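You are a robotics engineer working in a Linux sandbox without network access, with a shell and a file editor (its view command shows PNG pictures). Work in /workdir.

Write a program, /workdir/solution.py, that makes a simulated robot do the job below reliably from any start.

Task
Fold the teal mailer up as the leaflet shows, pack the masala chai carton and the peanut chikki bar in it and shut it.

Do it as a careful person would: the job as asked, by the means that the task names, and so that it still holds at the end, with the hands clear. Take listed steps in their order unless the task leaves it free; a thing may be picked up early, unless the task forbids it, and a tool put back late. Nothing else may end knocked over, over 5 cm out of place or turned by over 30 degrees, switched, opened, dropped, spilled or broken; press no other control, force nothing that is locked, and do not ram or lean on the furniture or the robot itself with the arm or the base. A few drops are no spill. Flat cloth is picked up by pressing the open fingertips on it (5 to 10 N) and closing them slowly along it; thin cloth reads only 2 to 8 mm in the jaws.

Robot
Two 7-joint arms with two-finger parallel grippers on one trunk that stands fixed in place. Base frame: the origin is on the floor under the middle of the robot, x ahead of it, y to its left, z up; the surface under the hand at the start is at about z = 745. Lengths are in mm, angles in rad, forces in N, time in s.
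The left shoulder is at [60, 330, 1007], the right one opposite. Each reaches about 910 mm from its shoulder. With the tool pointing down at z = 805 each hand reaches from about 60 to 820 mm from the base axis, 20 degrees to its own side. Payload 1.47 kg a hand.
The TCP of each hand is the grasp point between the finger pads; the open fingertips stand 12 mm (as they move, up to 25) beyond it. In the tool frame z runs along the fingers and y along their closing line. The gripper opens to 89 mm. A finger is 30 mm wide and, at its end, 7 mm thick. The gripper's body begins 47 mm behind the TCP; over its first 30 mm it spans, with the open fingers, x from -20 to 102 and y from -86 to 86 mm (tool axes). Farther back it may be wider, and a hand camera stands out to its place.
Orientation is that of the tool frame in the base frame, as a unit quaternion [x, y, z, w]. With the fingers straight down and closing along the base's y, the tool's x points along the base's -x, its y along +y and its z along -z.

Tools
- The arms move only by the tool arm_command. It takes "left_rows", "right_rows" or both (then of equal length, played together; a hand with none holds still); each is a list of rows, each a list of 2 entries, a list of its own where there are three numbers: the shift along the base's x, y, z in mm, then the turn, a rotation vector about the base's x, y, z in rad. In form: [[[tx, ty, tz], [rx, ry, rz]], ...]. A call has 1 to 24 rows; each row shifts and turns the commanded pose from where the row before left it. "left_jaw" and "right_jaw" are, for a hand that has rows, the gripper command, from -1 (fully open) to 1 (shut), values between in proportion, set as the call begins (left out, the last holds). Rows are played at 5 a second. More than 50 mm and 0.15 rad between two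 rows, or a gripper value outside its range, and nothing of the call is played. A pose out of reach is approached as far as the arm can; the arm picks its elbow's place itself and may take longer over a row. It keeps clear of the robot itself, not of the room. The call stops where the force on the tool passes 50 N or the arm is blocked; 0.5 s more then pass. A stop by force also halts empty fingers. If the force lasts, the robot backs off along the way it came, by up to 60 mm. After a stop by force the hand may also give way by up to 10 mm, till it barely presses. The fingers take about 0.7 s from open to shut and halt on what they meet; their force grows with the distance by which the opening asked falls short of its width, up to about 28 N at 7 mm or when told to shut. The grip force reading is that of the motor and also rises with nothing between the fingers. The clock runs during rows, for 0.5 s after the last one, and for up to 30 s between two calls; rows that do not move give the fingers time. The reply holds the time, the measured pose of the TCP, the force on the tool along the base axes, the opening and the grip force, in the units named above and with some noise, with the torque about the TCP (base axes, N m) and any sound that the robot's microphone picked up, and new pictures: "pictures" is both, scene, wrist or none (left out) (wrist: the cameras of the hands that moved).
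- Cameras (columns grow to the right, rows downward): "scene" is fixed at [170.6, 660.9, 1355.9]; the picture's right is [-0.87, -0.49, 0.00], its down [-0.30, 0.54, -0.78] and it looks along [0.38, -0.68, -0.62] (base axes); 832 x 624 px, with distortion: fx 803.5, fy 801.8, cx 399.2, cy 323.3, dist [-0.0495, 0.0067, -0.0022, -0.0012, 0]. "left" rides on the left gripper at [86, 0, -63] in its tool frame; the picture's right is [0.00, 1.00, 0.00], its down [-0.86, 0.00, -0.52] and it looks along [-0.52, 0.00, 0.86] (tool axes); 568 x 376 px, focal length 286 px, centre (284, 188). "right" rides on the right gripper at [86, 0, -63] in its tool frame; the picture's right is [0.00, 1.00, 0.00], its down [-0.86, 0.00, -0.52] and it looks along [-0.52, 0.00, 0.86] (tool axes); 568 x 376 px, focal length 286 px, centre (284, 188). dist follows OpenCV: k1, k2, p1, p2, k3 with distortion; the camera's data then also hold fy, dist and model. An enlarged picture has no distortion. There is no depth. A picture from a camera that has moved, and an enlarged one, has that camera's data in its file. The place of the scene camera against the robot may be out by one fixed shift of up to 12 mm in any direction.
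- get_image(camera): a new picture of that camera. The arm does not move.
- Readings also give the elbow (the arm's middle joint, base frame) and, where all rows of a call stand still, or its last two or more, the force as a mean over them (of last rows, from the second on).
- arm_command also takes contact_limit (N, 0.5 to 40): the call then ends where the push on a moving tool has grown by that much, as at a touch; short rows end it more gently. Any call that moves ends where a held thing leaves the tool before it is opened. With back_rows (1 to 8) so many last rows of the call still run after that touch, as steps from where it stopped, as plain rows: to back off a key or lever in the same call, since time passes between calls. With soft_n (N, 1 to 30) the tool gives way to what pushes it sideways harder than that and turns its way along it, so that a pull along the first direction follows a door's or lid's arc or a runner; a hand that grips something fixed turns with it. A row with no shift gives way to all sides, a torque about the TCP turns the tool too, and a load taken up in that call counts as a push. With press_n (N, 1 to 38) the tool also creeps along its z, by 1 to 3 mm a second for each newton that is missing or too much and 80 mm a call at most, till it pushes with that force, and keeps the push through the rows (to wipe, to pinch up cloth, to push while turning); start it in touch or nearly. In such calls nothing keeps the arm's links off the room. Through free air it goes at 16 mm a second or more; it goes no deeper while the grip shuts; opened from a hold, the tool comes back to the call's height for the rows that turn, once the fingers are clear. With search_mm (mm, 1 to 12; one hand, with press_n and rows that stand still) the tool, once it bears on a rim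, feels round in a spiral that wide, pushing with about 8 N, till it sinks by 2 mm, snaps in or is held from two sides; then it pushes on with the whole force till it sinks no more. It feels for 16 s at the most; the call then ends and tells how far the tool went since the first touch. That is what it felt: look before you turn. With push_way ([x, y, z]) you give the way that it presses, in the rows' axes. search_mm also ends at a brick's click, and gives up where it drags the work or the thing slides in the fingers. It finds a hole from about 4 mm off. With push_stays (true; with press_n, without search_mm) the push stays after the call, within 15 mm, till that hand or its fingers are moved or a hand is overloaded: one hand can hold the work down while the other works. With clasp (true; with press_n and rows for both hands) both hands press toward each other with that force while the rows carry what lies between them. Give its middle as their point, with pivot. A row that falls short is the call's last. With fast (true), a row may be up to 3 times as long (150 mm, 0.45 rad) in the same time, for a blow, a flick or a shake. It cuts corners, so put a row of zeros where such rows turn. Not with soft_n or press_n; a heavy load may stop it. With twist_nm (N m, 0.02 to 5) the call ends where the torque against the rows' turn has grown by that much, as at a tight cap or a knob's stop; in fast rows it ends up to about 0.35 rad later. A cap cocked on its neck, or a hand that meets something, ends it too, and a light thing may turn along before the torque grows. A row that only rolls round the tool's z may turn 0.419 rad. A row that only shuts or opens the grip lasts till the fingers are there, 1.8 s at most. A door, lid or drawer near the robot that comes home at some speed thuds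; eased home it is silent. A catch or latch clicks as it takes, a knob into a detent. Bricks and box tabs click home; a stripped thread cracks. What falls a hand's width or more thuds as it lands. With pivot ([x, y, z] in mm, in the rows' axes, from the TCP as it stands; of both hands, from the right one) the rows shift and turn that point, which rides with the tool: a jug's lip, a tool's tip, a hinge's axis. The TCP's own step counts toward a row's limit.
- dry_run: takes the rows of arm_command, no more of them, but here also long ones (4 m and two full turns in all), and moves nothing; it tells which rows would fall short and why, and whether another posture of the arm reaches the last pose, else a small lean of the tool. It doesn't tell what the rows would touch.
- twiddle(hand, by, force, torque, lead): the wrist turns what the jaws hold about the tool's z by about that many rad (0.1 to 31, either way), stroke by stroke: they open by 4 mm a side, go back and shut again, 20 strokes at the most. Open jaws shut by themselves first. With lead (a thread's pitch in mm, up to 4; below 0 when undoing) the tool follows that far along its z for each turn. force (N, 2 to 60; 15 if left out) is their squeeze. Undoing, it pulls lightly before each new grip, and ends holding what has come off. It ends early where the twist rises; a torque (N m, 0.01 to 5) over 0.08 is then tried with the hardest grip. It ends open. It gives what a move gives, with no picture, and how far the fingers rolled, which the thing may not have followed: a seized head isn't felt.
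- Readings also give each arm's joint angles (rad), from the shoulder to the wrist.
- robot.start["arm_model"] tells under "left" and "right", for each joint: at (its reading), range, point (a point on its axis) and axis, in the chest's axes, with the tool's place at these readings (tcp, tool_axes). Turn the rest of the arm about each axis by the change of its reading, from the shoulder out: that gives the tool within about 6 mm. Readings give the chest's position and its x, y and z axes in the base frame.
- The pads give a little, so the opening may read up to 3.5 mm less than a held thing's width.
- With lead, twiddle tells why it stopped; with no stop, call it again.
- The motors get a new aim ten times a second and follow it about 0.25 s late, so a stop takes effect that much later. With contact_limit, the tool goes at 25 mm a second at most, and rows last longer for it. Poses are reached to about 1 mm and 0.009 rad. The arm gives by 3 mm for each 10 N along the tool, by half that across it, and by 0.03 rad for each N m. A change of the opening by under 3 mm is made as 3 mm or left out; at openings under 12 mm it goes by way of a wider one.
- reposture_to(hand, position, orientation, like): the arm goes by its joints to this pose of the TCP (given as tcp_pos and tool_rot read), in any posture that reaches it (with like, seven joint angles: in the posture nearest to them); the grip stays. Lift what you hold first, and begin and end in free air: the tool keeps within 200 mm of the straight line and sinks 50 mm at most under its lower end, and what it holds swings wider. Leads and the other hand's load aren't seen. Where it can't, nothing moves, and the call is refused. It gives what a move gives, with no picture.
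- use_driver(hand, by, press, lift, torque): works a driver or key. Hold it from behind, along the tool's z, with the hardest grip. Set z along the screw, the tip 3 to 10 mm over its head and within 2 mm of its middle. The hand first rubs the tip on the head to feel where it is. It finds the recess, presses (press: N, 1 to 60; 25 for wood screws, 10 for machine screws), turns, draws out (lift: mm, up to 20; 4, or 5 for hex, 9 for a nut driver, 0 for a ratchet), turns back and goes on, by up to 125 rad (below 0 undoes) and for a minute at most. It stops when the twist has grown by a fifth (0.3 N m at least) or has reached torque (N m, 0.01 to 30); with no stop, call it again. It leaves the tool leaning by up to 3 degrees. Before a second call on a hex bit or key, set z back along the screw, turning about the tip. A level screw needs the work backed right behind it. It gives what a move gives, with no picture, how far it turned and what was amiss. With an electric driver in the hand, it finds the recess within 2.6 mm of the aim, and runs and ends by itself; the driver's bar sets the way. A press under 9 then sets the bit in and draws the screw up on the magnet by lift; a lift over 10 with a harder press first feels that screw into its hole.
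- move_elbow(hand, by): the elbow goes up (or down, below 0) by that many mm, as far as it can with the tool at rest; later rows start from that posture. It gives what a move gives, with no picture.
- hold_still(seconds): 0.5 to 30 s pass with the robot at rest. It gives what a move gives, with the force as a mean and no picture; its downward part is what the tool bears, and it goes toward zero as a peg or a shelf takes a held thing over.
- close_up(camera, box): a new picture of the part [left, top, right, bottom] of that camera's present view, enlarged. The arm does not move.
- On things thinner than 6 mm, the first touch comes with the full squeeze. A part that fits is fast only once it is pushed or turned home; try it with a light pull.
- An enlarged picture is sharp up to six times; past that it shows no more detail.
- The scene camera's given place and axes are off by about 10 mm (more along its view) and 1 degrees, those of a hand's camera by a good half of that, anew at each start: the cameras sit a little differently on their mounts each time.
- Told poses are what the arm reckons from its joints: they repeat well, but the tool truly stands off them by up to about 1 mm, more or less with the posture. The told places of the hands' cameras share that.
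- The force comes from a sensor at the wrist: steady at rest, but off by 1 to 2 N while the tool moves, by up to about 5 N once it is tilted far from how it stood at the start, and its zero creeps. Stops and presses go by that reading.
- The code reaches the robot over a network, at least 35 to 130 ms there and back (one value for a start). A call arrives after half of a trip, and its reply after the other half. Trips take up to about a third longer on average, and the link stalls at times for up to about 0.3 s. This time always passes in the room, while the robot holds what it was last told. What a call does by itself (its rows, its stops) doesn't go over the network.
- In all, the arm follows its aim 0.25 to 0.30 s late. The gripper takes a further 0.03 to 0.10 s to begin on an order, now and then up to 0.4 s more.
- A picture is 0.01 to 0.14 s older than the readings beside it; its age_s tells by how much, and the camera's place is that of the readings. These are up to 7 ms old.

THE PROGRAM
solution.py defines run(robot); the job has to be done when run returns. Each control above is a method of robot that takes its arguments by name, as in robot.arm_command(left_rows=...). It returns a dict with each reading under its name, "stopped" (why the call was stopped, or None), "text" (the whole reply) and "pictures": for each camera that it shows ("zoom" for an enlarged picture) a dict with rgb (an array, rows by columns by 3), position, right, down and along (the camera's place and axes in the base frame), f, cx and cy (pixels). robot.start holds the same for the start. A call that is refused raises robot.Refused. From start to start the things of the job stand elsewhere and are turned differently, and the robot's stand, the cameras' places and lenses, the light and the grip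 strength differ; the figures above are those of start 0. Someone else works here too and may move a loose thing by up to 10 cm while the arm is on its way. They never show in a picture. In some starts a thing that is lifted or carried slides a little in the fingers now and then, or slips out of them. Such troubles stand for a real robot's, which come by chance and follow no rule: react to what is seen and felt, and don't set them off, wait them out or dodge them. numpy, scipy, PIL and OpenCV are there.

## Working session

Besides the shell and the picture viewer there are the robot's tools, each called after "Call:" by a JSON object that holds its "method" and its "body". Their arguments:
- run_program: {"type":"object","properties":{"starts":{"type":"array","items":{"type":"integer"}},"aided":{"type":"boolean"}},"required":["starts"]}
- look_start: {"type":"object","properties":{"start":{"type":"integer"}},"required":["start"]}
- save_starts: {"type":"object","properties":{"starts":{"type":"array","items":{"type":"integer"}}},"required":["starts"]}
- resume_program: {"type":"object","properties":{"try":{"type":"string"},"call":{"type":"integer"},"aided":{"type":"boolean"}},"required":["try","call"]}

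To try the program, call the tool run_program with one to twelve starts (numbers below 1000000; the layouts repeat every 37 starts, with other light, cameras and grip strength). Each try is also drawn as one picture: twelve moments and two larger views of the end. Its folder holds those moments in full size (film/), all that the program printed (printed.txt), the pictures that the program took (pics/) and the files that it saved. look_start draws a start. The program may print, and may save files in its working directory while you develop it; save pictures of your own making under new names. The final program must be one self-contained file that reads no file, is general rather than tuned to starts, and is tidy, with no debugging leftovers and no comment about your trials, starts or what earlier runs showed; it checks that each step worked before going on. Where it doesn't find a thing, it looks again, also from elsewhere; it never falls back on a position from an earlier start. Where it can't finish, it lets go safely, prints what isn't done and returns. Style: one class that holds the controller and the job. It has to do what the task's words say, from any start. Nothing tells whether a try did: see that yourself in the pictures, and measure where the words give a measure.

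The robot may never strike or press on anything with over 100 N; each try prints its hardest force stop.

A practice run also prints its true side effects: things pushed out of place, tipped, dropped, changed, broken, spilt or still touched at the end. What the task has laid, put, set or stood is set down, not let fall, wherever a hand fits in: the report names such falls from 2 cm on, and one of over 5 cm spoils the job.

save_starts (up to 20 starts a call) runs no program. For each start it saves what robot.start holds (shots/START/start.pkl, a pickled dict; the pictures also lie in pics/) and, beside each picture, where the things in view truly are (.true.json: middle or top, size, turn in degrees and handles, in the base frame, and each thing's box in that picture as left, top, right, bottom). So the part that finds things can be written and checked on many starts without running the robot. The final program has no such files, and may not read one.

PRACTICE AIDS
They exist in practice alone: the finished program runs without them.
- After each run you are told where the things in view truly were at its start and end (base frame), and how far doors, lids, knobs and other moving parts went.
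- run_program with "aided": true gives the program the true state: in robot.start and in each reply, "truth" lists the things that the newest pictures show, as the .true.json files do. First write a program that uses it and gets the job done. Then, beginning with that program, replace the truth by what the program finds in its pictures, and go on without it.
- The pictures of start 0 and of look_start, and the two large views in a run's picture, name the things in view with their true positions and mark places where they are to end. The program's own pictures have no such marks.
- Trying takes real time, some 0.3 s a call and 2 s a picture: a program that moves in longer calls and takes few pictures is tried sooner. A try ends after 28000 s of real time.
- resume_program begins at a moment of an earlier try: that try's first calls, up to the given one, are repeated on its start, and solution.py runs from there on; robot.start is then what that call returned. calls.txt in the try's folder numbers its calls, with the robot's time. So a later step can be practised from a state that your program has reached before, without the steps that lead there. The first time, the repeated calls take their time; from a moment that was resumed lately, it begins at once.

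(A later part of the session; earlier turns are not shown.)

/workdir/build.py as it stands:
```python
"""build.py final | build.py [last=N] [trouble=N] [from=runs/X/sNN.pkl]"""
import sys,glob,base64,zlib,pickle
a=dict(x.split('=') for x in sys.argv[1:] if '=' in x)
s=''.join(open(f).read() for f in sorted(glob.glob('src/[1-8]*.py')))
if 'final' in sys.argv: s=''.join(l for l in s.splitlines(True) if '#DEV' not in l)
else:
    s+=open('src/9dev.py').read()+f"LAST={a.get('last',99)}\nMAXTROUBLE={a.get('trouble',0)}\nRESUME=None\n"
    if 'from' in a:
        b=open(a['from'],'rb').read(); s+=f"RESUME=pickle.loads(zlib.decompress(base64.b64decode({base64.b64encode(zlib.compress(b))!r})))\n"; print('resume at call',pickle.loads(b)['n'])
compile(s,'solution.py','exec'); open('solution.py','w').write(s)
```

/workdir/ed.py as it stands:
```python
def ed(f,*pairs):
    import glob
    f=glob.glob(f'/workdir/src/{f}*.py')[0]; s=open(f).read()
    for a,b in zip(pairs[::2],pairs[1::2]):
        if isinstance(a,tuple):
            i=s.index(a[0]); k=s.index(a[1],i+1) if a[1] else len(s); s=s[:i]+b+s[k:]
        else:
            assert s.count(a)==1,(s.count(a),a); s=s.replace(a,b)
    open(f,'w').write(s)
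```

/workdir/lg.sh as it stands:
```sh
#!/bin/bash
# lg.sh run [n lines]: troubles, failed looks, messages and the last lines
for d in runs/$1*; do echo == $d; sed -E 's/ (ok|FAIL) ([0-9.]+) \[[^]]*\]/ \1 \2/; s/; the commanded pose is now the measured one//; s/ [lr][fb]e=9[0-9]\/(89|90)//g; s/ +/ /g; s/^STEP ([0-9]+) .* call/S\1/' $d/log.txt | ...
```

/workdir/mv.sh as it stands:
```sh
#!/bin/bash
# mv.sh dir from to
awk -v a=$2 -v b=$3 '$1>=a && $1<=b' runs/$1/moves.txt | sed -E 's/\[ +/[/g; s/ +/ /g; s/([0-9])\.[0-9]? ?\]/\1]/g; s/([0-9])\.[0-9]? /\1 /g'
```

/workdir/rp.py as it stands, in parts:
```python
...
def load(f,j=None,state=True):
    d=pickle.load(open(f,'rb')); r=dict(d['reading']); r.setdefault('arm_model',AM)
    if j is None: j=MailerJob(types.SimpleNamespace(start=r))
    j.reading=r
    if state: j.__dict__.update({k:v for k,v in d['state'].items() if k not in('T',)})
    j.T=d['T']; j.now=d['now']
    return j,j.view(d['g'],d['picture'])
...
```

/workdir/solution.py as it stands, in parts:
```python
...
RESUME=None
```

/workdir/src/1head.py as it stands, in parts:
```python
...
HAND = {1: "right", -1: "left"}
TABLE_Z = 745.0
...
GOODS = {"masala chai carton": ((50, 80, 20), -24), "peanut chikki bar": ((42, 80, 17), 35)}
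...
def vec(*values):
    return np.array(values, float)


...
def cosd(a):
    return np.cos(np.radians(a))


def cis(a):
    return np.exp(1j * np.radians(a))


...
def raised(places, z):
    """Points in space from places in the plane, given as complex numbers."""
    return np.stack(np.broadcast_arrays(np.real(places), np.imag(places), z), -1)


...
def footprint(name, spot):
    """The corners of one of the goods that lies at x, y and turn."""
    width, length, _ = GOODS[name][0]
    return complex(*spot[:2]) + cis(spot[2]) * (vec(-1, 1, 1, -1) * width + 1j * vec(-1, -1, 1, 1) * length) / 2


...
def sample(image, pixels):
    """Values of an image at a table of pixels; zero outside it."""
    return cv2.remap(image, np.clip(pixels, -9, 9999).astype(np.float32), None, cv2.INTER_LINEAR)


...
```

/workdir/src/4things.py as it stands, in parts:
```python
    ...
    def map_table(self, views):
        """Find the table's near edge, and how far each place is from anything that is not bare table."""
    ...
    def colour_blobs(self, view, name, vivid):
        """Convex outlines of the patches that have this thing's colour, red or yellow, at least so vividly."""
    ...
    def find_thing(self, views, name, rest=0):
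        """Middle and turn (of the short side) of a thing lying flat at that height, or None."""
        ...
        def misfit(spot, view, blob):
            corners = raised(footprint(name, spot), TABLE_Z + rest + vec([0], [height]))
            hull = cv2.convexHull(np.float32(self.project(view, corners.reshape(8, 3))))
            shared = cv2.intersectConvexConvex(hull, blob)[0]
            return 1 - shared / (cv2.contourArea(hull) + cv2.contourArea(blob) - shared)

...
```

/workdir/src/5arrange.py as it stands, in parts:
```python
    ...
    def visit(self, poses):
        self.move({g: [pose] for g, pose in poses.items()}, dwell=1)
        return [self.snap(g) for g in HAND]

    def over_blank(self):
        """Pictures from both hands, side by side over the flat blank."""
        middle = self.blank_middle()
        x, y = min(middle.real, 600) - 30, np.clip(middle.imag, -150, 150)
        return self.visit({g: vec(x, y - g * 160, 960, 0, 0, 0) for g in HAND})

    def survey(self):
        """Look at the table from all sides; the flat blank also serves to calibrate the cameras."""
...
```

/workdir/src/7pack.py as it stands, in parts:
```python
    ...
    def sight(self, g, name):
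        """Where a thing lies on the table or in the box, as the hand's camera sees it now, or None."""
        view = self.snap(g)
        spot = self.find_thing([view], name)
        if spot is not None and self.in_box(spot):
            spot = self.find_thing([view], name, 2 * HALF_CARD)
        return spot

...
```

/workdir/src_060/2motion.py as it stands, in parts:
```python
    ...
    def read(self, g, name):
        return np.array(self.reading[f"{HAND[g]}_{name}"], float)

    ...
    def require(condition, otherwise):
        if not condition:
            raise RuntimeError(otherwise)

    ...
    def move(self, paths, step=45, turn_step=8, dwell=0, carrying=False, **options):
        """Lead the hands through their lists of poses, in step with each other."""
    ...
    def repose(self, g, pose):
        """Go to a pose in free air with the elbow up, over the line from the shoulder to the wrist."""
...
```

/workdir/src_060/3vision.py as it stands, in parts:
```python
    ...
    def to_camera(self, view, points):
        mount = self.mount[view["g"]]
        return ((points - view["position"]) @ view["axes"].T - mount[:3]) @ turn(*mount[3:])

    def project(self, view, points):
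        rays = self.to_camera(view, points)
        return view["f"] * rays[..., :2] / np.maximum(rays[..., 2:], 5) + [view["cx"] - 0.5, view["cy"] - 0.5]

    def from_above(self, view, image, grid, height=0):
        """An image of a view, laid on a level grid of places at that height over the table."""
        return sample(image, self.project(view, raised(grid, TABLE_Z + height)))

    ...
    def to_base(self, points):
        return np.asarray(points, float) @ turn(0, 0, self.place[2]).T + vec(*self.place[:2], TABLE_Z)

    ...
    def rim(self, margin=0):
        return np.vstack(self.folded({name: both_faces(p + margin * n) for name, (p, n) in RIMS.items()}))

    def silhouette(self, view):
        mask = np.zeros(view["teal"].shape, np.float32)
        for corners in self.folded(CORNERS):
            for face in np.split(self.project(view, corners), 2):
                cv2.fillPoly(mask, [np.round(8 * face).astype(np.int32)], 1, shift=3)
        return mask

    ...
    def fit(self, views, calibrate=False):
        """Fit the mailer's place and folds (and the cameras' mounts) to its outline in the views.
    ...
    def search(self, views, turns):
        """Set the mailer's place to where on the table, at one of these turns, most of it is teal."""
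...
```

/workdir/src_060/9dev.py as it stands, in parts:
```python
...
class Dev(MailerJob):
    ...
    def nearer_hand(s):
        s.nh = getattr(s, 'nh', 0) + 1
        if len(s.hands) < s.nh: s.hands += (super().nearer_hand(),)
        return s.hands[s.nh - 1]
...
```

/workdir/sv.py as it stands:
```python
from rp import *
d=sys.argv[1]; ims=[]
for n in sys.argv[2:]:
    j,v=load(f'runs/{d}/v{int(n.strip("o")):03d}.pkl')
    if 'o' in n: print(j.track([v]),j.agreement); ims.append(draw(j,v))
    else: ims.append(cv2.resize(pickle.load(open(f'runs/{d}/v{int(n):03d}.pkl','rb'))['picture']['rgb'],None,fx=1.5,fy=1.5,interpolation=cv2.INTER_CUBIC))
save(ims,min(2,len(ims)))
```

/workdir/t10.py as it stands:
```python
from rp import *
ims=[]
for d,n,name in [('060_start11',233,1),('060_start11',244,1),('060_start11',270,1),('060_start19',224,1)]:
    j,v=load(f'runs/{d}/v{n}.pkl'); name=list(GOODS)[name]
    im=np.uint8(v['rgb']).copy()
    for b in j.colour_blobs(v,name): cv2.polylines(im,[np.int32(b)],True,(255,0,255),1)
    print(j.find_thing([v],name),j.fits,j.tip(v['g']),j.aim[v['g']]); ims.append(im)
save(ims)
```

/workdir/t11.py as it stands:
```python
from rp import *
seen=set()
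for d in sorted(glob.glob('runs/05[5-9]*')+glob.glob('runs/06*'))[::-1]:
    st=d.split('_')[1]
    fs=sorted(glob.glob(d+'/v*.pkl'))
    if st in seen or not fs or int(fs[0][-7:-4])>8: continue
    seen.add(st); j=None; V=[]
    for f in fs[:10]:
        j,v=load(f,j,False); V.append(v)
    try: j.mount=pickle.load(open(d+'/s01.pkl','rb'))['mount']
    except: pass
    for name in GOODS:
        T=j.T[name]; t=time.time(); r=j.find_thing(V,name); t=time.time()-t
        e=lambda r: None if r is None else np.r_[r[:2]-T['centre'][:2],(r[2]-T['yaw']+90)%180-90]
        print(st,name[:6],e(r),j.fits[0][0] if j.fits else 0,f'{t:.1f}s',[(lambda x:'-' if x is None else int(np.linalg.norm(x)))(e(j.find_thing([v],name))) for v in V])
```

View /workdir/v/a.png

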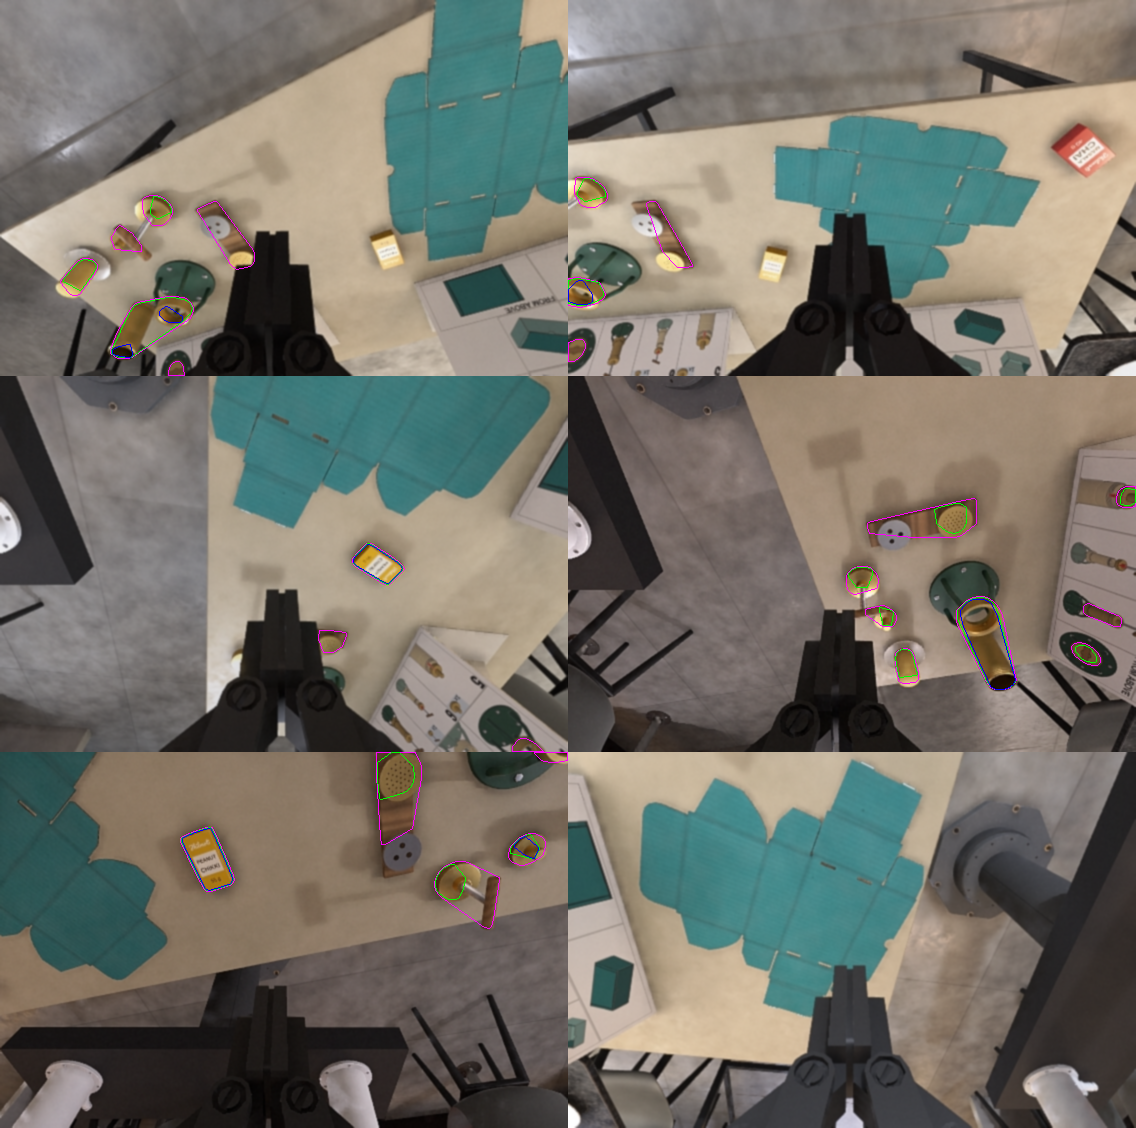

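```bash
cd /workdir && cat > e5.py <<'E'
from ed import ed
ed('4', ('        def misfit(', None), '''        def misfit(spot, view, blob):
            corners = raised(footprint(name, spot), TABLE_Z + rest + vec([0], [height]))
            hull = cv2.convexHull(np.float32(self.project(view, corners.reshape(8, 3))))[:, 0]
            both = cv2.contourArea(cv2.convexHull(np.vstack([hull, blob])))
            return 2 - (cv2.contourArea(hull) + cv2.contourArea(blob)) / both

        def labelled(spot, view):
            face = complex(*spot[:2]) + cis(spot[2]) * (vec([-12], [0], [12]) + 1j * vec(-34, 34, -8, 0, 8))
            red, _, blue = self.from_above(view, view["rgb"], face, rest + height).mean(0).T
            pale = blue / (red + 1)
            return pale[2:].mean() > pale[:2].max() + 0.06

        blobs = [(view, blob) for view in views for vivid in (0.4, 1, 1.7)
                 for blob in self.colour_blobs(view, name, vivid)]
        best, most = None, 0.005
        self.fits = []  #DEV
        for view, blob in blobs:
            ray = np.r_[(blob.mean(0) - [view["cx"], view["cy"]]) / view["f"], 1] @ view["axes"]
            x, y, _ = view["position"] + ray * (TABLE_Z + rest + height - view["position"][2]) / min(ray[2], -0.2)
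            first = min((vec(x, y, a) for a in range(0, 180, 15)), key=lambda spot: misfit(spot, view, blob))
            if misfit(first, view, blob) < 0.7:
                simplex = first + np.vstack([np.zeros(3), 6 * np.eye(3)])
                spot = minimize(misfit, first, (view, blob), "Nelder-Mead", options={"initial_simplex": simplex}).x
                support = sum(max(0, 0.3 - misfit(spot, *pair)) ** 3 for pair in blobs)
                support *= 1 if labelled(spot, view) else 0.15
                self.fits = sorted(self.fits + [[round(support ** (1 / 3), 2), *np.round(spot).tolist()]])[::-1][:3]  #DEV
                if support > most:
                    best, most = spot, support
        return best
''')
E
python3 e5.py; OMP_NUM_THREADS=1 python3 t11.py; sed -i 's/j.colour_blobs(v,name)/j.colour_blobs(v,name,1)/' t10.py; python3 t10.py
```

```text
start5 masala [0.7 0.1 0.6] 0.57 0.2s ['-', 0, '-', 0, '-', 1, '-', '-', '-', 1]
start5 peanut [0.1 1.3 0.7] 0.38 0.4s ['-', 1, '-', '-', '-', '-', 0, 1, '-', '-']
start3 masala [ 0.1 -0.8 -0.4] 0.58 0.1s ['-', 0, '-', 0, '-', 0, '-', '-', '-', 0]
start3 peanut [-1.1  1.4 -0.5] 0.6 0.8s [1, 1, '-', '-', 1, 2, 0, '-', 2, '-']
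start21 masala [ 0.7 -0.4  2.5] 0.27 0.1s ['-', 4, '-', 2, '-', '-', '-', '-', '-', '-']
start21 peanut [-0.1 -0.4  0.2] 0.57 0.6s [1, 2, 1, '-', 0, 0, 0, '-', 0, '-']
start19 masala [ 0.5 -0.1  0.7] 0.6 0.3s [0, 1, '-', '-', 1, 0, '-', 1, '-', 0]
start19 peanut [-0.3  0.9  0.2] 0.31 0.2s ['-', '-', 0, '-', '-', '-', '-', '-', '-', '-']
start11 masala [-1.3  0.1  0.3] 0.62 0.2s ['-', 1, '-', 1, '-', 2, '-', 1, '-', 1]
start11 peanut [-0.3 -0.3  0.3] 0.49 0.4s [1, '-', 0, '-', 0, '-', 0, '-', '-', '-']
start9 masala [ 0.5 -1.7 -0.7] 0.57 0.2s ['-', 2, '-', 1, '-', 2, 1, '-', '-', 2]
start9 peanut [0.3 0.7 0.6] 0.6 0.5s [1, 1, '-', '-', 0, 1, 0, '-', 0, '-']
None [] [240.2 149.6 114.9] [ 570.3 -272.6  878.8  -46.3    0.     0. ]
[469.2 -37.5  77.4] [[0.29, 469.0, -37.0, 77.0], [0.28, 471.0, -38.0, 78.0], [0.0, 450.0, -17.0, 170.0]] [ 32.4  -3.4 114.5] [467.1 -36.5 878.8 167.5   0.    0. ]
[468.  -40.4  78. ] [[0.28, 469.0, -41.0, 78.0], [0.28, 468.0, -40.0, 78.0], [0.0, 449.0, -20.0, 168.0]] [ 30.7  -0.3 113.8] [469.1 -39.3 878.8 167.9   0.    0. ]
[ 529.2 -149.8   81.3] [[0.32, 529.0, -150.0, 81.0], [0.31, 532.0, -150.0, 82.0], [0.29, 532.0, -151.0, 82.0]] [ 35.   -3.  124.9] [ 527.9 -149.9  892.7  171.7   -0.    -0. ]
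```

```bash
cd /workdir && cat > e6.py <<'E'
from ed import ed
ed('5', ('    def survey', '    def blank_middle'), '''    def survey(self):
        """Look at the table from all sides; the flat blank also serves to calibrate the cameras."""
        def station(x, y, azimuth):
            return {g: vec(x, -g * y, 1100, g * azimuth, 0, 0) for g in HAND}

        self.move({g: [np.r_[self.aim[g][:2], 1110, self.aim[g][3:]]] for g in HAND}, jaws={1: 0, -1: 0})
        stations = [station(400, 170, 165), station(540, 240, 90), station(620, 170, 0), station(560, 260, -90)]
        for g in sorted(HAND, key=lambda g: g * self.aim[g][1], reverse=True):
            self.repose(g, stations[0][g])
        views = [view for poses in stations for view in self.visit(poses)]
        self.search(views, range(0, 360, 4))
        self.require(self.fit(views, calibrate=True), "the flat mailer cannot be made out")
        views += self.over_blank()
        self.require(self.fit(views, calibrate=True), "the flat mailer does not lie still")
        stations = [station(640, 340, 20), station(420, 400, -30), station(660, 150, 60)]
        for name in GOODS:
            while (spot := self.find_thing(views, name)) is None:
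                self.require(stations, f"the {name} cannot be made out")
                views += self.visit(stations.pop(0))
            self.goods[name] = spot
        self.map_table(views)

''')
ed('7', ('        views = []\n        for x, y, _ in', '    def packed'), '''        for x, y, _ in (self.goods[name], self.to_base((60 * g, -40, 0))):
            for azimuth in (90 * g, 0):
                self.repose(g, vec(min(x, 620), y, 1090, azimuth, 0, 0))
                if (spot := self.sight(g, name)) is not None:
                    return spot
        raise RuntimeError(f"the {name} cannot be made out")

''')
E
python3 e6.py; python3 build.py trouble=1 from=runs/060_start19/s13.pkl; python3 --version
```

```text
resume at call 225
Python 3.13.15
```

Call:
{"method": "resume_program", "body": {"try": "060_start19", "call": 225, "aided": true}}

```text
start 19: the program ran to its end; ended at 568 s after 75 calls; force stops 0; side effects: gift box left roll is still touched; picture: runs/061_start19/film.png
truly, at the start (base frame, mm): teal mailer middle [600.0, -124.0, 746.0], turned -113.0 degrees; masala chai carton middle [594.0, 158.0, 755.0], turned -50.0 degrees; teal mailer inside top [604.0, -125.0, 748.0], turned -113.0 degrees; peanut chikki bar middle [705.0, -414.0, 753.0], turned -124.0 degrees; press cap middle [462.0, -657.0, 793.0], turned -8.0 degrees; teal mailer left front ear middle [565.0, 16.0, 746.0], turned to -0.0 degrees (shut 90.0, open 0.0); press piston middle [473.0, -754.0, 760.0], turned -8.0 degrees; teal mailer front wall middle [519.0, -89.0, 746.0], turned to 0.0 degrees (shut 90.0, open 0.0); teal mailer left outer wall middle [649.0, -9.0, 746.0], turned to -0.0 degrees (shut 90.0, open 0.0); teal mailer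 left wall top middle [663.0, 24.0, 746.0], turned to 0.0 degrees (shut 90.0, open 0.0); steel gathiya die middle [542.0, -582.0, 767.0], turned -8.0 degrees; teal mailer left inner wall middle [676.0, 55.0, 746.0], turned to 0.0 degrees (shut 90.0, open 0.0); gram flour dough middle [477.0, -866.0, 781.0], turned -8.0 degrees; dough saucer middle [477.0, -866.0, 749.0], turned -8.0 degrees; teal mailer right front ear middle [475.0, -195.0, 746.0], turned to -0.0 degrees (shut 90.0, open 0.0); die rest middle [588.0, -589.0, 755.0], turned -98.0 degrees
truly, at the end (base frame, mm): teal mailer left wall top middle [563.0, -30.0, 809.0], turned to 93.1 degrees (shut 90.0, open 0.0); teal mailer left lid wing middle [562.0, -40.0, 787.0], turned to 96.3 degrees (shut 90.0, open 0.0); teal mailer left outer wall middle [564.0, -27.0, 778.0], turned to 90.4 degrees (shut 90.0, open 0.0); teal mailer left inner wall middle [563.0, -34.0, 778.0], turned to 86.2 degrees (shut 90.0, open 0.0); teal mailer lid middle [550.0, -119.0, 810.0], turned to 88.9 degrees (shut 90.0, open 0.0); teal mailer tuck flap middle [496.0, -110.0, 783.0], turned to 90.7 degrees (shut 90.0, open 0.0); teal mailer front wall middle [493.0, -109.0, 778.0], turned to 89.8 degrees (shut 90.0, open 0.0); teal mailer back wall middle [604.0, -127.0, 778.0], turned to 90.5 degrees (shut 90.0, open 0.0); teal mailer right lid wing middle [536.0, -196.0, 787.0], turned to 98.0 degrees (shut 90.0, open 0.0); teal mailer right wall top middle [534.0, -207.0, 809.0], turned to 92.9 degrees (shut 90.0, open 0.0); teal mailer right outer wall middle [534.0, -211.0, 778.0], turned to 89.6 degrees (shut 90.0, open 0.0); die rest middle [588.0, -589.0, 755.0], turned -98.0 degrees; brass sev die middle [633.0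, -595.0, 767.0], turned -8.0 degrees
truly, parts that move: teal mailer left front ear turns from 90 (shut) to 0 (open) degrees: -0 at the start, -26.5 to 163.7 on the way, 90.1 at the end; teal mailer front wall turns from 90 (shut) to 0 (open) degrees: 0 at the start, 0 to 146 on the way, 89.8 at the end; teal mailer left outer wall turns from 90 (shut) to 0 (open) degrees: -0 at the start, -0.2 to 90.5 on the way, 90.4 at the end; teal mailer left wall top turns from 90 (shut) to 0 (open) degrees: 0 at the start, 0 to 93.8 on the way, 93.1 at the end; teal mailer left inner wall turns from 90 (shut) to 0 (open) degrees: 0 at the start, 0 to 109.4 on the way, 86.2 at the end; teal mailer right front ear turns from 90 (shut) to 0 (open) degrees: -0 at the start, -26.5 to 162 on the way, 89.5 at the end; teal mailer right outer wall turns from 90 (shut) to 0 (open) degrees: -0 at the start, -0 to 90.4 on the way, 89.6 at the end; teal mailer right wall top turns from 90 (shut) to 0 (open) degrees: 0 at the start, 0 to 99.4 on the way, 92.9 at the end
Trouble in tucking the lid in: the tuck flap is not in the box.
Trouble in tucking the lid in: the tuck flap is not in the box.
stopped at step 17
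```

```bash
cd /workdir && ./lg.sh 061 40; ./mv.sh 061_start19 268 302
```

```text
== runs/061_start19
S13 S13 225 t 407.8
S13  look 230 r ok 0.96 [ 538.3 -114.6 261.3] err [ 0.6 -1.2 0.7 0. ] F=93/nan B=91/nan flap=-0/-0
S13  look 233 l ok 0.89 [ 538.5 -114.8 262.1] err [ 0.3 -0.4 -0.1 0. ] F=94/90 B=91/90 flap=0/-0
S13  look 242 l ok 0.90 [ 542.9 -114.9 261.5] err [ 0.2 -0.9 -0.5 0. ] F=93/90 B=92/90 flap=65/66
S14 S14 242 t 448.4
S14  look 243 l ok 0.96 [ 543.1 -114.7 261.5] err [ 0.5 -1. -0.5 0. ] F=93/90 B=91/90 lw=3/1
S14  look 250 l ok 0.88 [ 542. -114.2 261.1] err [-0.2 -0. -0.1 0. ] F=93/90 B=89/89 lw=94/96
S15 S15 250 t 471.9
S15  look 253 l ok 0.96 [ 543.3 -114.6 261.4] err [-0.3 -1.4 -0.4 0. ] F=93/90 B=89/89 rw=0/0
S15  look 258 r ok 0.90 [ 544.5 -115.1 260.5] err [ 1. -0.4 0.5 0. ] F=93/90 B=89/90 rw=3/0 lO=85/90
S15  look 265 r ok 0.93 [ 545.7 -116.5 260.4] err [-0.4 -0.8 -0.4 0. ] F=94/90 B=89/89 rw=96/98
S16 S16 265 t 508.8
S16  look 268 r ok 0.96 [ 545.5 -116.1 260.2] err [ 0.9 -0.3 -0.2 0. ] F=93/90 B=89/89 lid=0/-1
S16  look 274 r ok 0.98 [ 545.2 -116. 260. ] err [ 1.2 -1. 0. 0. ] F=93/90 B=92/91 lid=33/34
S17 S17 274 t 527.6
S17  look 275 r ok 0.96 [ 545.1 -116.2 259.9] err [ 1. -0.9 0.1 0. ] F=93/90 B=92/91 lid=32/34 flap=66/65
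S17  look 282 r ok 0.94 [ 546.1 -116.4 260.6] err [ 0.7 0. -0.6 0. ] F=91/90 B=91/90 lid=30/72 flap=103/102
S17 TROUBLE 282 the tuck flap is not in the box
S17  look 287 r ok 0.93 [ 546. -116. 260.7] err [1. 0.1 0.3 0. ] F=90/90 B=91/90 lid=32/72 flap=105/102 rO=84/90
S17  look 289 l ok 0.90 [ 547.3 -116.7 260.4] err [ 0.5 -1.2 0.6 0. ] F=90/90 B=91/90 lid=35/72 flap=105/102 rO=84/90
S17  look 292 r ok 0.95 [ 547.3 -117.3 260.4] err [ 0.7 -0.2 -0.4 0. ] F=91/90 B=91/90 lid=39/72 flap=107/102 rO=84/90
S17  look 299 r ok 0.97 [ 548.7 -117.6 260.8] err [0.3 0.4 0.2 0. ] F=93/90 B=91/90 lid=126/89 flap=92/91 rO=84/90
S17 TROUBLE 299 the tuck flap is not in the box
269 518 lower_lid 1047 r[27 88 159] F[-0 0 0] w0 l[100 -19 62] F[-1 -3 21] w0.0
270 523 lower_lid 1049 r[27 -22 110] F[-0 1 1] w0 l[99 -18 62] F[-1 -3 21] w0.0
271 524 lower_lid 1049 r[27 -22 110] F[-0 1 1] w0 l[99 -18 62] F[-0 -2 21] w0.0
272 526 lower_lid 1050 r[60 9 204] F[0 -0 0] w0 l[99 -18 62] F[-1 -2 21] w0.0
273 527 park 725 r[175 9 235] F[-0 0 0] w0 l[99 -18 62] F[-1 -3 21] w0.0
276 530 tuck_lid 1063 r[27 -38 152] F[0 0 0] w0 l[99 -18 62] F[-0 -2 21] w0.0
277 535 tuck_lid 1064 r[26 -55 65] F[-0 -3 1] w0 l[100 -18 62] F[-0 -1 21] w0.0
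278 538 tuck_lid 1064 r[26 -55 65] F[-0 -3 1] w0 l[100 -18 62] F[-0 -1 21] w0.0
279 539 tuck_lid 1066 r[59 -60 169] F[-0 0 0] w0 l[99 -18 62] F[-0 -1 21] w0.0
280 541 park 725 r[174 9 235] F[-0 -0 0] w0 l[100 -18 62] F[-0 -1 21] w0.0
281 542 repose 329 r[175 9 235] F[-0 0 0] w0 l[100 -18 62] F[-0 -1 21] w0.0
284 544 let_go 1242 r[179 6 254] F[-0 0 0] w0 l[100 -18 62] F[-0 -1 21] w0.0
285 545 release 817 r[178 6 254] F[-0 0 0] w0 l[113 -25 137] F[-0 0 0] w0.0
286 546 park 725 r[174 10 235] F[-0 0 0] w0 l[112 -25 136] F[-0 0 -0] w0.0
288 547 park 725 r[175 9 234] F[0 0 0] w0 l[175 9 234] F[-0 0 -0] w0.0
290 550 hold 778 r[174 9 234] F[-0 0 0] w0 l[101 -20 68] F[-0 0 -0] w0.0
291 553 hold 780 r[175 8 235] F[-0 0 0] w0 l[100 -18 62] F[-2 -7 22] w0.0
293 555 tuck_lid 1063 r[28 -37 116] F[0 0 0] w0 l[100 -18 62] F[-2 -7 22] w0.0
294 561 tuck_lid 1064 r[28 -54 65] F[-0 -2 0] w0 l[100 -17 62] F[-1 -5 21] w0.0
295 563 tuck_lid 1064 r[28 -53 65] F[0 -1 -1] w0 l[100 -16 62] F[-0 -4 20] w0.0
296 564 tuck_lid 1066 r[60 -59 170] F[-0 0 -0] w0 l[100 -16 62] F[-0 -4 21] w0.0
297 566 park 725 r[175 10 235] F[0 0 0] w0 l[100 -16 62] F[-1 -4 21] w0.0
298 567 repose 329 r[174 10 235] F[0 0 0] w0 l[100 -16 62] F[-0 -4 20] w0.0
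```

```bash
cd /workdir && python3 sv.py 061_start19 274o 282o 299o 250o
```

```text
True 0.98125
True 0.9436619718309859
True 0.9668874172185431
True 0.8787878787878788
```

View /workdir/v/a.png

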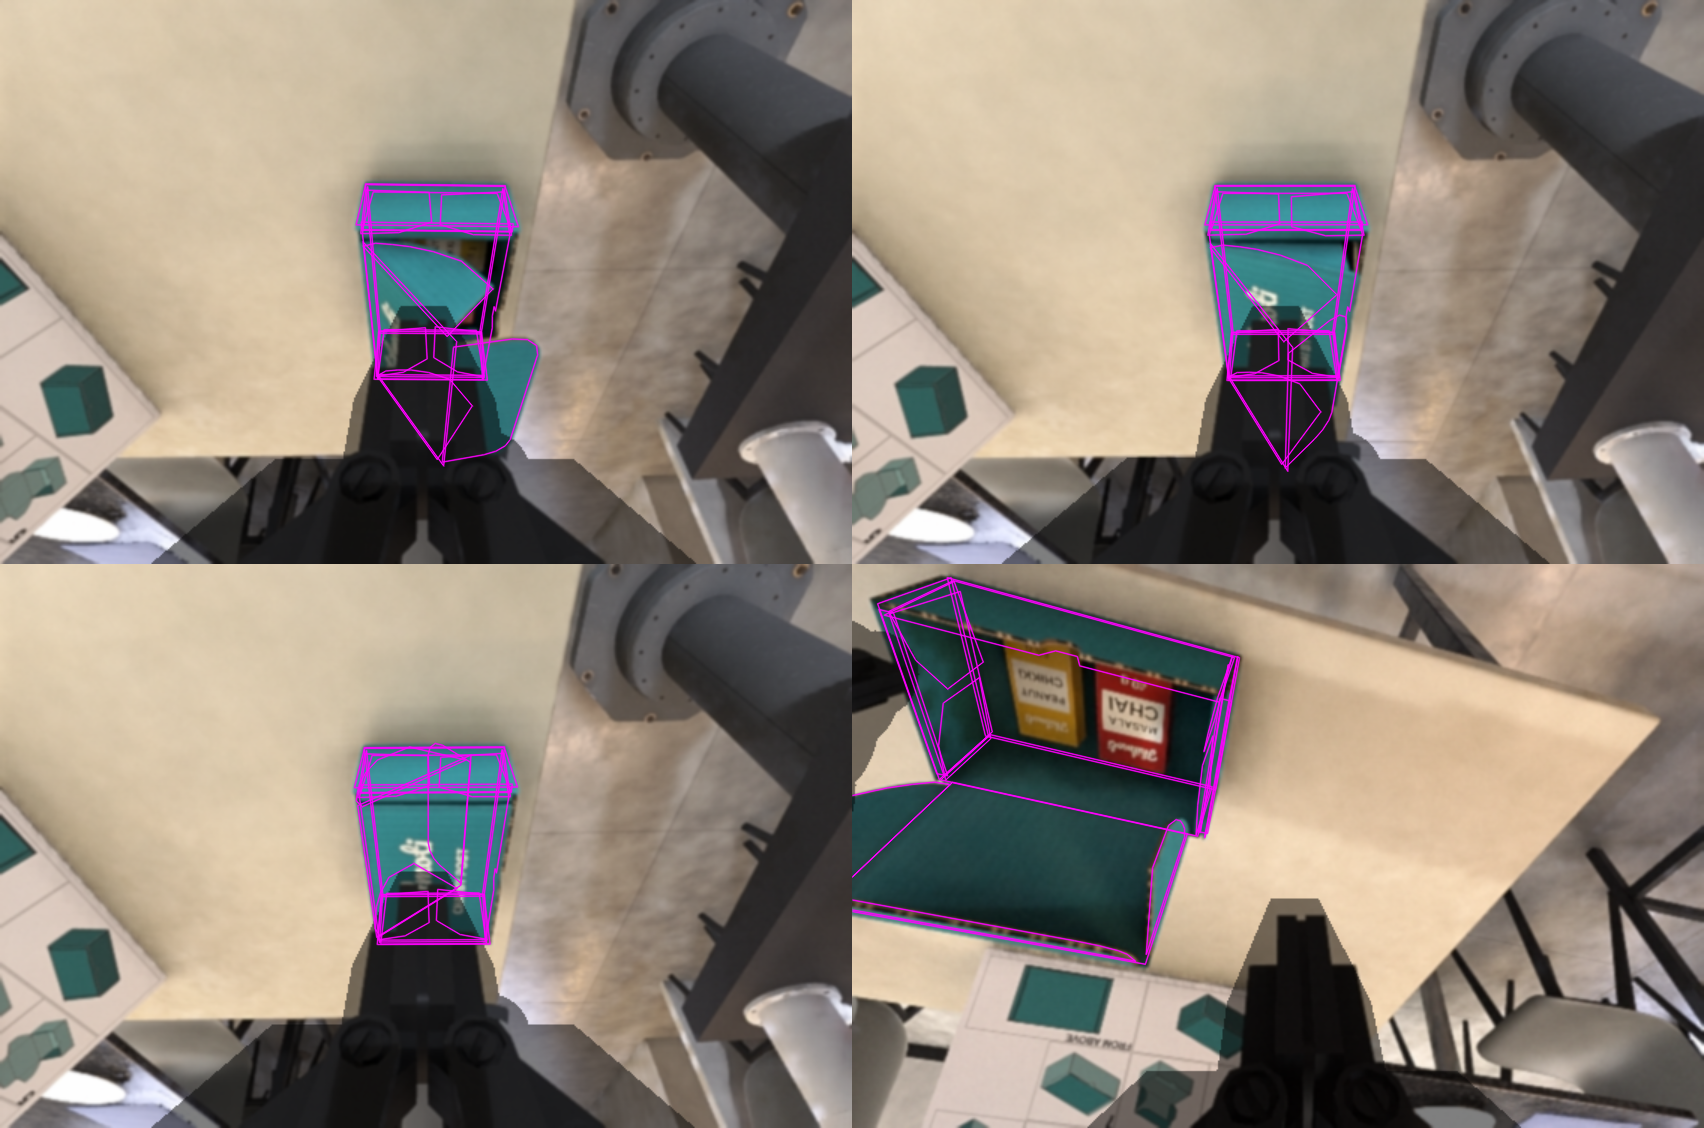

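```bash
cd /workdir && cat t8.py; cat > e7.py <<'E'
from ed import ed
ed('6', '(12 * max(0, cosd(azimuth)),', '(33 * max(0, cosd(azimuth)) ** 2,')
ed('3', '''        for centre, radius in balls:
            ray = self.to_camera(view, centre)
            if ray[2] > max(radius, 0.5 * np.linalg.norm(ray)):''', '''        beyond_mailer = np.linalg.norm((self.rim() - view["position"])[:, :2], axis=1).max()
        for centre, radius in balls:
            ray = self.to_camera(view, centre)
            if -g in self.holds and np.linalg.norm((centre - view["position"])[:2]) > beyond_mailer:
                continue
            if ray[2] > max(radius, 0.5 * np.linalg.norm(ray)):''',
'''                scores[angle] += 150 * sample''', '''                if name[0].endswith("ear"):
                    scores[angle] += 150 * sample''')
E
python3 e7.py; OMP_NUM_THREADS=1 python3 t8.py 1.5 061 060_start5 060_start11 060_start21 | cut -c1-200 | tail -30
```

```text
"""tracking regression on recorded looks: t8.py sigma runs..."""
from rp import *
import re
from multiprocessing import Pool
cv2.setNumThreads(1)
def one(a):
    f,sig=a; j,v=load(f); m=j.T['teal mailer']
    if 'teal mailer' not in j.now: return None
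    r=np.random.default_rng(abs(hash(int(f[-7:-4]))))
    j.place=j.place+r.normal(0,1,3)*[sig,sig,sig/3]
    ok=j.track([v]); return f[5:],ok,round(j.agreement,2),np.r_[j.to_mailer(vec(*m['centre']))[:2],wrap(m['yaw']-j.place[2])]
if __name__=='__main__':
    F=[f'{d}/v{int(n):03d}.pkl' for p in sys.argv[2:] for d in sorted(glob.glob(f'runs/{p}*')) for n in re.findall(r' look (\d+)',open(d+'/log.txt').read())]
    with Pool(2) as p: R=[r for r in p.map(one,[(f,float(sys.argv[1])) for f in F]) if r]
    E=np.array([r[3] for r in R]); bad=abs(E*[1,1,1.5]).max(1)>3.5
    print(len(R),'rms',np.sqrt((E[~bad]**2).mean(0)).round(2).tolist(),'agreement pct',np.percentile([r[2] for r in R],[5,25,50]).round(2).tolist(),'bad',bad.sum())
    for r,b in list(zip(R,bad)):
        if b or not r[1]: print('  ',*r)
108 rms [0.86, 1.02, 0.42] agreement pct [0.42, 0.83, 0.89] bad 8
   060_start5/v239.pkl False 0.35 [-94.7  12.  -11.2]
   060_start5/v241.pkl False 0.39 [-88.9  12.2 -10.9]
   060_start21/v235.pkl False 0.29 [84.1 14.3 12.8]
   060_start21/v237.pkl False 0.48 [83.7 20.6 13.1]
   060_start21/v239.pkl False 0.27 [79.5 19.2 12.7]
   060_start21/v246.pkl False 0.16 [81.8 20.3 14. ]
   060_start21/v248.pkl False 0.51 [84.8 19.6 14.1]
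   060_start21/v250.pkl False 0.28 [81.8 21.8 14.1]
```

```bash
cd /workdir && sed -i 's/ok=j.track(\[v\])/ok=j.find([v])/; s/\[sig,sig,sig\/3\]/[sig,sig,sig\/4]/' t8.py; export OMP_NUM_THREADS=1; time python3 t8.py 60 061 060_start5 060_start11 060_start21 | cut -c1-200 | tail -30
```

```text
108 rms [0.84, 1.02, 0.39] agreement pct [0.04, 0.74, 0.88] bad 25
   060_start5/v076.pkl False 0.04 [112.8 -14.2 -15.7]
   060_start5/v085.pkl False 0.07 [-61.6 -81.9  13.8]
   060_start5/v092.pkl False 0.0 [-83.6 132.4  20. ]
   060_start5/v109.pkl False 0.03 [ 58.4 -61.7  -0.3]
   060_start5/v158.pkl False 0.09 [  47.  -129.6   22. ]
   060_start5/v164.pkl False 0.18 [ 60.  -68.8  27.1]
   060_start5/v217.pkl False 0.13 [-50.4  57.1  20.1]
   060_start5/v226.pkl False 0.04 [113.  -25.5  24.8]
   060_start11/v068.pkl False 0.06 [  53.6 -107.1  -10.6]
   060_start11/v077.pkl False 0.1 [-41.6  -6.2 -40.2]
   060_start11/v084.pkl False 0.04 [-84.6  44.   34.1]
   060_start11/v101.pkl False 0.1 [-126.7   39.    -9.6]
   060_start11/v108.pkl False 0.06 [ -47.5 -167.9  -30.8]
   060_start11/v115.pkl False 0.03 [ -82.3 -103.9   10.2]
   060_start11/v127.pkl False 0.09 [-119.6   81.7   -7.1]
   060_start11/v150.pkl False 0.13 [54.2  1.5 -6.7]
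   060_start11/v160.pkl False 0.04 [-19.   84.6  14.6]
   060_start11/v183.pkl False 0.04 [ 13.4 -73.2 -15.2]
   060_start11/v266.pkl False 0.09 [ -29.1 -104.5    6.1]
   060_start21/v090.pkl False 0.06 [ -37.3 -104.7    0.7]
   060_start21/v142.pkl False 0.1 [-135.    25.1    4. ]
   060_start21/v205.pkl False 0.25 [105.8 -45.1 -28.3]
   060_start21/v235.pkl False 0.11 [  55.8 -195.2  -11.2]
   060_start21/v237.pkl False 0.55 [138.1  44.6  -4.1]
   060_start21/v248.pkl False 0.51 [173.5  25.7  26. ]
real	0m23.412s
user	0m41.066s
sys	0m0.973s
```

```bash
cd /workdir && cat > e8.py <<'E'
from ed import ed
ed('3', '''    def scan_fold(''', '''    def overlap(self, views):
        """Teal pixels less other pixels within the expected silhouettes."""
        return sum((self.silhouette(view) * view["teal"]).sum() for view in views)

    def settle(self, views, guesses):
        """Set the mailer's place to the one with most overlap that is reached from these guesses."""
        def loss(place):
            self.place = place
            return -self.overlap(views)

        simplex = np.vstack([np.zeros(3), np.diag([40, 40, 15])])
        self.place = min((minimize(loss, guess, method="Nelder-Mead", options={"initial_simplex": guess + simplex,
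                                                                               "maxfev": 90})
                          for guess in guesses), key=lambda result: result.fun).x

    def scan_fold(''',
('            scores[angle] = -4', '        self.folds[name] = max'), '''            scores[angle] = self.overlap(views) - 4 * min(abs(angle - expected), 25)
            if name[0].endswith("ear"):
                scores[angle] += 150 * sum(sample(view["cut_edges"], self.project(view, rim)[None]).sum()
                                           for view in views)
''')
ed('6', '''np.arange(-60, 61, 3))
''', '''np.arange(-60, 61, 4))
        self.settle(views, [place, self.place])
''')
E
python3 e8.py; export OMP_NUM_THREADS=1; time python3 t8.py 60 061 060_start5 060_start11 060_start21 | cut -c1-200 | tail -30
```

```text
108 rms [0.84, 1.03, 0.41] agreement pct [0.75, 0.84, 0.89] bad 2
   060_start21/v237.pkl False 0.57 [138.1  44.6  -4.1]
   060_start21/v248.pkl False 0.51 [173.5  25.7  26. ]
real	0m27.872s
user	0m48.469s
sys	0m1.203s
```

```bash
cd /workdir && python3 - <<'E'
s=open('build.py').read()
s=s.replace("b=open(a['from'],'rb').read(); ","b=open(a['from'],'rb').read()\n        if 'at' in a: b=pickle.dumps({**pickle.loads(b),**pickle.load(open(a['from'][:-7]+'v%03d.pkl'%int(a['at']),'rb'))['state'],'n':int(a['at'])})\n        ")
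open('build.py','w').write(s)
s=open('src/9dev.py').read()
s=s.replace("if len(s.hands) < s.nh: s.hands += (super().nearer_hand(),)","if len(s.hands) < s.nh: s.hands += s.hands[:1] if RESUME and RESUME['k'] > 4 else (super().nearer_hand(),)")
open('src/9dev.py','w').write(s)
E
python3 build.py trouble=1 last=9 from=runs/060_start3/s09.pkl at=150
```

```text
resume at call 150
```

Call:
{"method": "resume_program", "body": {"try": "060_start3", "call": 150, "aided": true}}

```text
start 3: the program ran to its end; ended at 438 s after 69 calls; force stops 0; side effects: gift box front is still touched; picture: runs/062_start3/film.png
truly, at the start (base frame, mm): teal mailer middle [430.0, 121.0, 746.0], turned -80.0 degrees; masala chai carton middle [429.0, 418.0, 755.0], turned -45.0 degrees; teal mailer inside top [434.0, 122.0, 748.0], turned -80.0 degrees; peanut chikki bar middle [511.0, -142.0, 753.0], turned 32.0 degrees; teal mailer right inner wall middle [463.0, -70.0, 746.0], turned to 0.0 degrees (shut 90.0, open 0.0); teal mailer right wall top middle [457.0, -36.0, 746.0], turned to 0.0 degrees (shut 90.0, open 0.0); teal mailer left inner wall middle [397.0, 313.0, 746.0], turned to 0.0 degrees (shut 90.0, open 0.0); teal mailer right outer wall middle [451.0, -2.0, 746.0], turned to -0.0 degrees (shut 90.0, open 0.0); teal mailer left wall top middle [403.0, 279.0, 746.0], turned to 0.0 degrees (shut 90.0, open 0.0); teal mailer left outer wall middle [409.0, 245.0, 746.0], turned to -0.0 degrees (shut 90.0, open 0.0); teal mailer left back ear middle [496.0, 249.0, 746.0], turned to 0.0 degrees (shut 90.0, open 0.0); teal mailer right front ear middle [364.0, -7.0, 746.0], turned to -0.0 degrees (shut 90.0, open 0.0); teal mailer right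 back ear middle [535.0, 23.0, 746.0], turned to 0.0 degrees (shut 90.0, open 0.0); teal mailer left front ear middle [325.0, 220.0, 746.0], turned to -0.0 degrees (shut 90.0, open 0.0); teal mailer left lid wing middle [584.0, 255.0, 746.0], turned to 0.0 degrees (shut 90.0, open 0.0); teal mailer back wall middle [517.0, 136.0, 746.0], turned to -0.0 degrees (shut 90.0, open 0.0)
truly, at the end (base frame, mm): teal mailer middle [447.0, 132.0, 747.0], turned -74.0 degrees; masala chai carton middle [429.0, 418.0, 755.0], turned -45.0 degrees; teal mailer inside top [451.0, 133.0, 749.0], turned -74.0 degrees; peanut chikki bar middle [511.0, -142.0, 753.0], turned 32.0 degrees; teal mailer right front ear middle [441.0, 36.0, 778.0], turned to 89.3 degrees (shut 90.0, open 0.0); teal mailer front wall middle [392.0, 116.0, 779.0], turned to 89.4 degrees (shut 90.0, open 0.0); teal mailer right outer wall middle [481.0, 11.0, 747.0], turned to 0.2 degrees (shut 90.0, open 0.0); teal mailer right back ear middle [507.0, 56.0, 781.0], turned to 91.0 degrees (shut 90.0, open 0.0); teal mailer right wall top middle [491.0, -22.0, 747.0], turned to 1.1 degrees (shut 90.0, open 0.0); teal mailer back wall middle [507.0, 149.0, 778.0], turned to 79.9 degrees (shut 90.0, open 0.0); teal mailer left front ear middle [392.0, 210.0, 778.0], turned to 89.5 degrees (shut 90.0, open 0.0); teal mailer right inner wall middle [500.0, -55.0, 749.0], turned to 1.2 degrees (shut 90.0, open 0.0); teal mailer right lid wing middle [550.0, 52.0, 863.0], turned to 1.0 degrees (shut 90.0, open 0.0); teal mailer lid middle [521.0, 153.0, 863.0], turned to 0.6 degrees (shut 90.0, open 0.0); teal mailer left inner wall middle [419.0, 230.0, 813.0], turned to 70.9 degrees (shut 90.0, open 0.0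); teal mailer left outer wall middle [416.0, 240.0, 772.0], turned to 51.7 degrees (shut 90.0, open 0.0)
truly, parts that move: teal mailer right inner wall turns from 90 (shut) to 0 (open) degrees: 0 at the start, 0 to 1.6 on the way, 1.2 at the end; teal mailer right wall top turns from 90 (shut) to 0 (open) degrees: 0 at the start, 0 to 1.9 on the way, 1.1 at the end; teal mailer left inner wall turns from 90 (shut) to 0 (open) degrees: 0 at the start, 0 to 120.2 on the way, 70.9 at the end; teal mailer right outer wall turns from 90 (shut) to 0 (open) degrees: -0 at the start, -0 to 5 on the way, 0.2 at the end; teal mailer left wall top turns from 90 (shut) to 0 (open) degrees: 0 at the start, -0.2 to 73.7 on the way, 39.4 at the end; teal mailer left outer wall turns from 90 (shut) to 0 (open) degrees: -0 at the start, -0.3 to 90.5 on the way, 51.7 at the end; teal mailer left back ear turns from 90 (shut) to 0 (open) degrees: 0 at the start, -14.7 to 161.9 on the way, 87.7 at the end; teal mailer right front ear turns from 90 (shut) to 0 (open) degrees: -0 at the start, -24.7 to 161.9 on the way, 89.3 at the end
Trouble in rolling the left side wall: the tabs did not click in.
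Trouble in rolling the left side wall: the tabs did not click in.
stopped at step 9
```

```bash
cd /workdir && ./lg.sh 062 20; ./mv.sh 062_start3 150 180
```

```text
== runs/062_start3
S9 S9 150 t 298.8
S9  look 151 l ok 0.84 [446.5 133.3 285.2] err [ 1.4 0.1 -0.2 0. ] F=91/90 B=82/80 lbe=95/88 lO=52/nan lI=86/64
S9  look 158 l ok 0.86 [446.7 133. 285.1] err [ 1. 0.1 -0.1 0. ] F=90/90 B=83/81 lbe=95/88 lO=52/nan lI=86/64
S9  look 177 l ok 0.80 [446.5 133.1 285.4] err [1.2 0.2 0.6 0. ] F=91/90 B=81/80 lbe=95/87 lO=52/nan lI=86/70
S9 TROUBLE 177 the tabs did not click in
S9  look 184 l ok 0.86 [445.4 132.8 286.1] err [ 1.2 1.3 -0.1 0. ] F=89/84 B=81/80 lO=53/nan
S9  look 189 r ok 0.76 [447.4 130.2 285.8] err [-1.8 0.1 0.2 0. ] F=89/84 B=80/nan lbe=95/87 lO=53/52 lT=93/39 lI=86/70
S9  look 192 l ok 0.89 [446.3 132.7 285.8] err [1.8 0.2 0.2 0. ] F=90/90 B=80/79 lbe=95/87 lO=52/nan lI=86/70
S9  look 198 l ok 0.85 [446.1 131.9 285.9] err [ 0.8 -0.4 0.1 0. ] F=90/90 B=83/82 lbe=95/88 lO=52/nan lI=86/70
S9  ! 206 ['stopped in row 3 (left hand): the held thing left the tool']
S9  look 218 l ok 0.87 [446.8 132.3 285.8] err [ 1.3 -0.2 0.2 1. ] F=90/89 B=81/80 lbe=95/88 lO=52/nan lI=86/71
S9 TROUBLE 218 the tabs did not click in
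152 302 straighten_back 960 r[45 -56 24] F[-0 0 0] w2 l[87 94 129] F[0 -0 -0] w0.0
153 308 straighten_back 962 r[45 -58 24] F[1 -2 0] w3 l[88 51 130] F[-1 3 1] w0.0
154 312 straighten_back 962 r[45 -58 24] F[1 -2 1] w3 l[88 51 130] F[-1 3 0] w0.0
155 314 straighten_back 963 r[45 -56 24] F[-0 0 0] w2 l[200 0 140] F[-0 0 -0] w0.0
156 316 park 743 r[45 -56 24] F[0 0 0] w3 l[137 -66 236] F[-0 0 -0] w0.0
157 318 repose 329 r[45 -56 24] F[0 0 0] w2 l[137 -66 235] F[-0 0 0] w0.0
159 321 raise_side 987 r[45 -56 24] F[0 0 0] w2 l[170 -3 139] F[-0 0 0] w45.5
160 325 raise_side 988 r[45 -56 24] F[0 0 0] w2 l[77 -3 59] F[-1 -0 -0] w45.5
161 326 raise_side 1000 r[45 -56 24] F[0 0 0] w2 l[72 -3 37] F[-0 -0 0] w45.5
162 328 lock_side 1007 r[45 -56 24] F[0 0 -0] w2 l[76 -3 27] F[-0 0 0] w38.3
163 330 lock_side 1007 r[45 -56 24] F[-1 0 0] w2 l[79 -3 16] F[0 -0 0] w32.0
164 331 lock_side 1007 r[45 -56 24] F[-0 0 -0] w3 l[79 -3 8] F[0 -0 0] w32.0
165 333 lock_side 1007 r[45 -56 24] F[-1 -0 0] w2 l[85 -3 8] F[0 1 -0] w20.0
166 336 lock_side 1007 r[45 -56 24] F[-2 -0 -0] w2 l[89 -3 8] F[2 0 -0] w9.2
167 337 lock_side 1011 r[45 -56 24] F[-1 0 0] w2 l[89 -3 7] F[1 0 -0] w16.4
168 339 lock_side 1012 r[45 -56 24] F[-1 1 0] w2 l[88 21 25] F[1 -0 0] w16.4
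169 341 lock_side 1013 r[45 -56 24] F[-0 0 -1] w2 l[88 21 19] F[-0 -2 7] w16.4
170 342 lock_side 1014 r[45 -57 24] F[0 -0 -1] w2 l[89 22 19] F[-1 0 2] w9.2
171 344 lock_side 1015 r[45 -56 24] F[1 0 -1] w2 l[87 21 18] F[-0 0 10] w16.4
172 347 lock_side 1016 r[45 -56 24] F[2 1 -2] w2 l[86 20 16] F[-4 -6 35] w16.0
173 347 lock_side 1017 r[45 -57 24] F[0 -1 -0] w3 l[88 18 19] F[-0 1 2] w16.4
174 349 lock_side 1018 r[45 -56 24] F[-0 0 0] w2 l[102 -14 103] F[-0 0 -0] w26.5
175 351 park 743 r[45 -56 24] F[0 0 0] w3 l[136 -67 234] F[-0 0 -0] w0.0
176 355 repose 329 r[45 -56 24] F[-0 0 0] w2 l[137 -67 234] F[-0 -0 -0] w0.0
179 356 let_go 1261 r[45 -56 24] F[-0 0 0] w2 l[137 -70 254] F[-0 -0 -0] w0.0
180 358 release 830 r[45 -56 24] F[-0 0 0] w30 l[137 -70 254] F[-0 0 -0] w0.0
```

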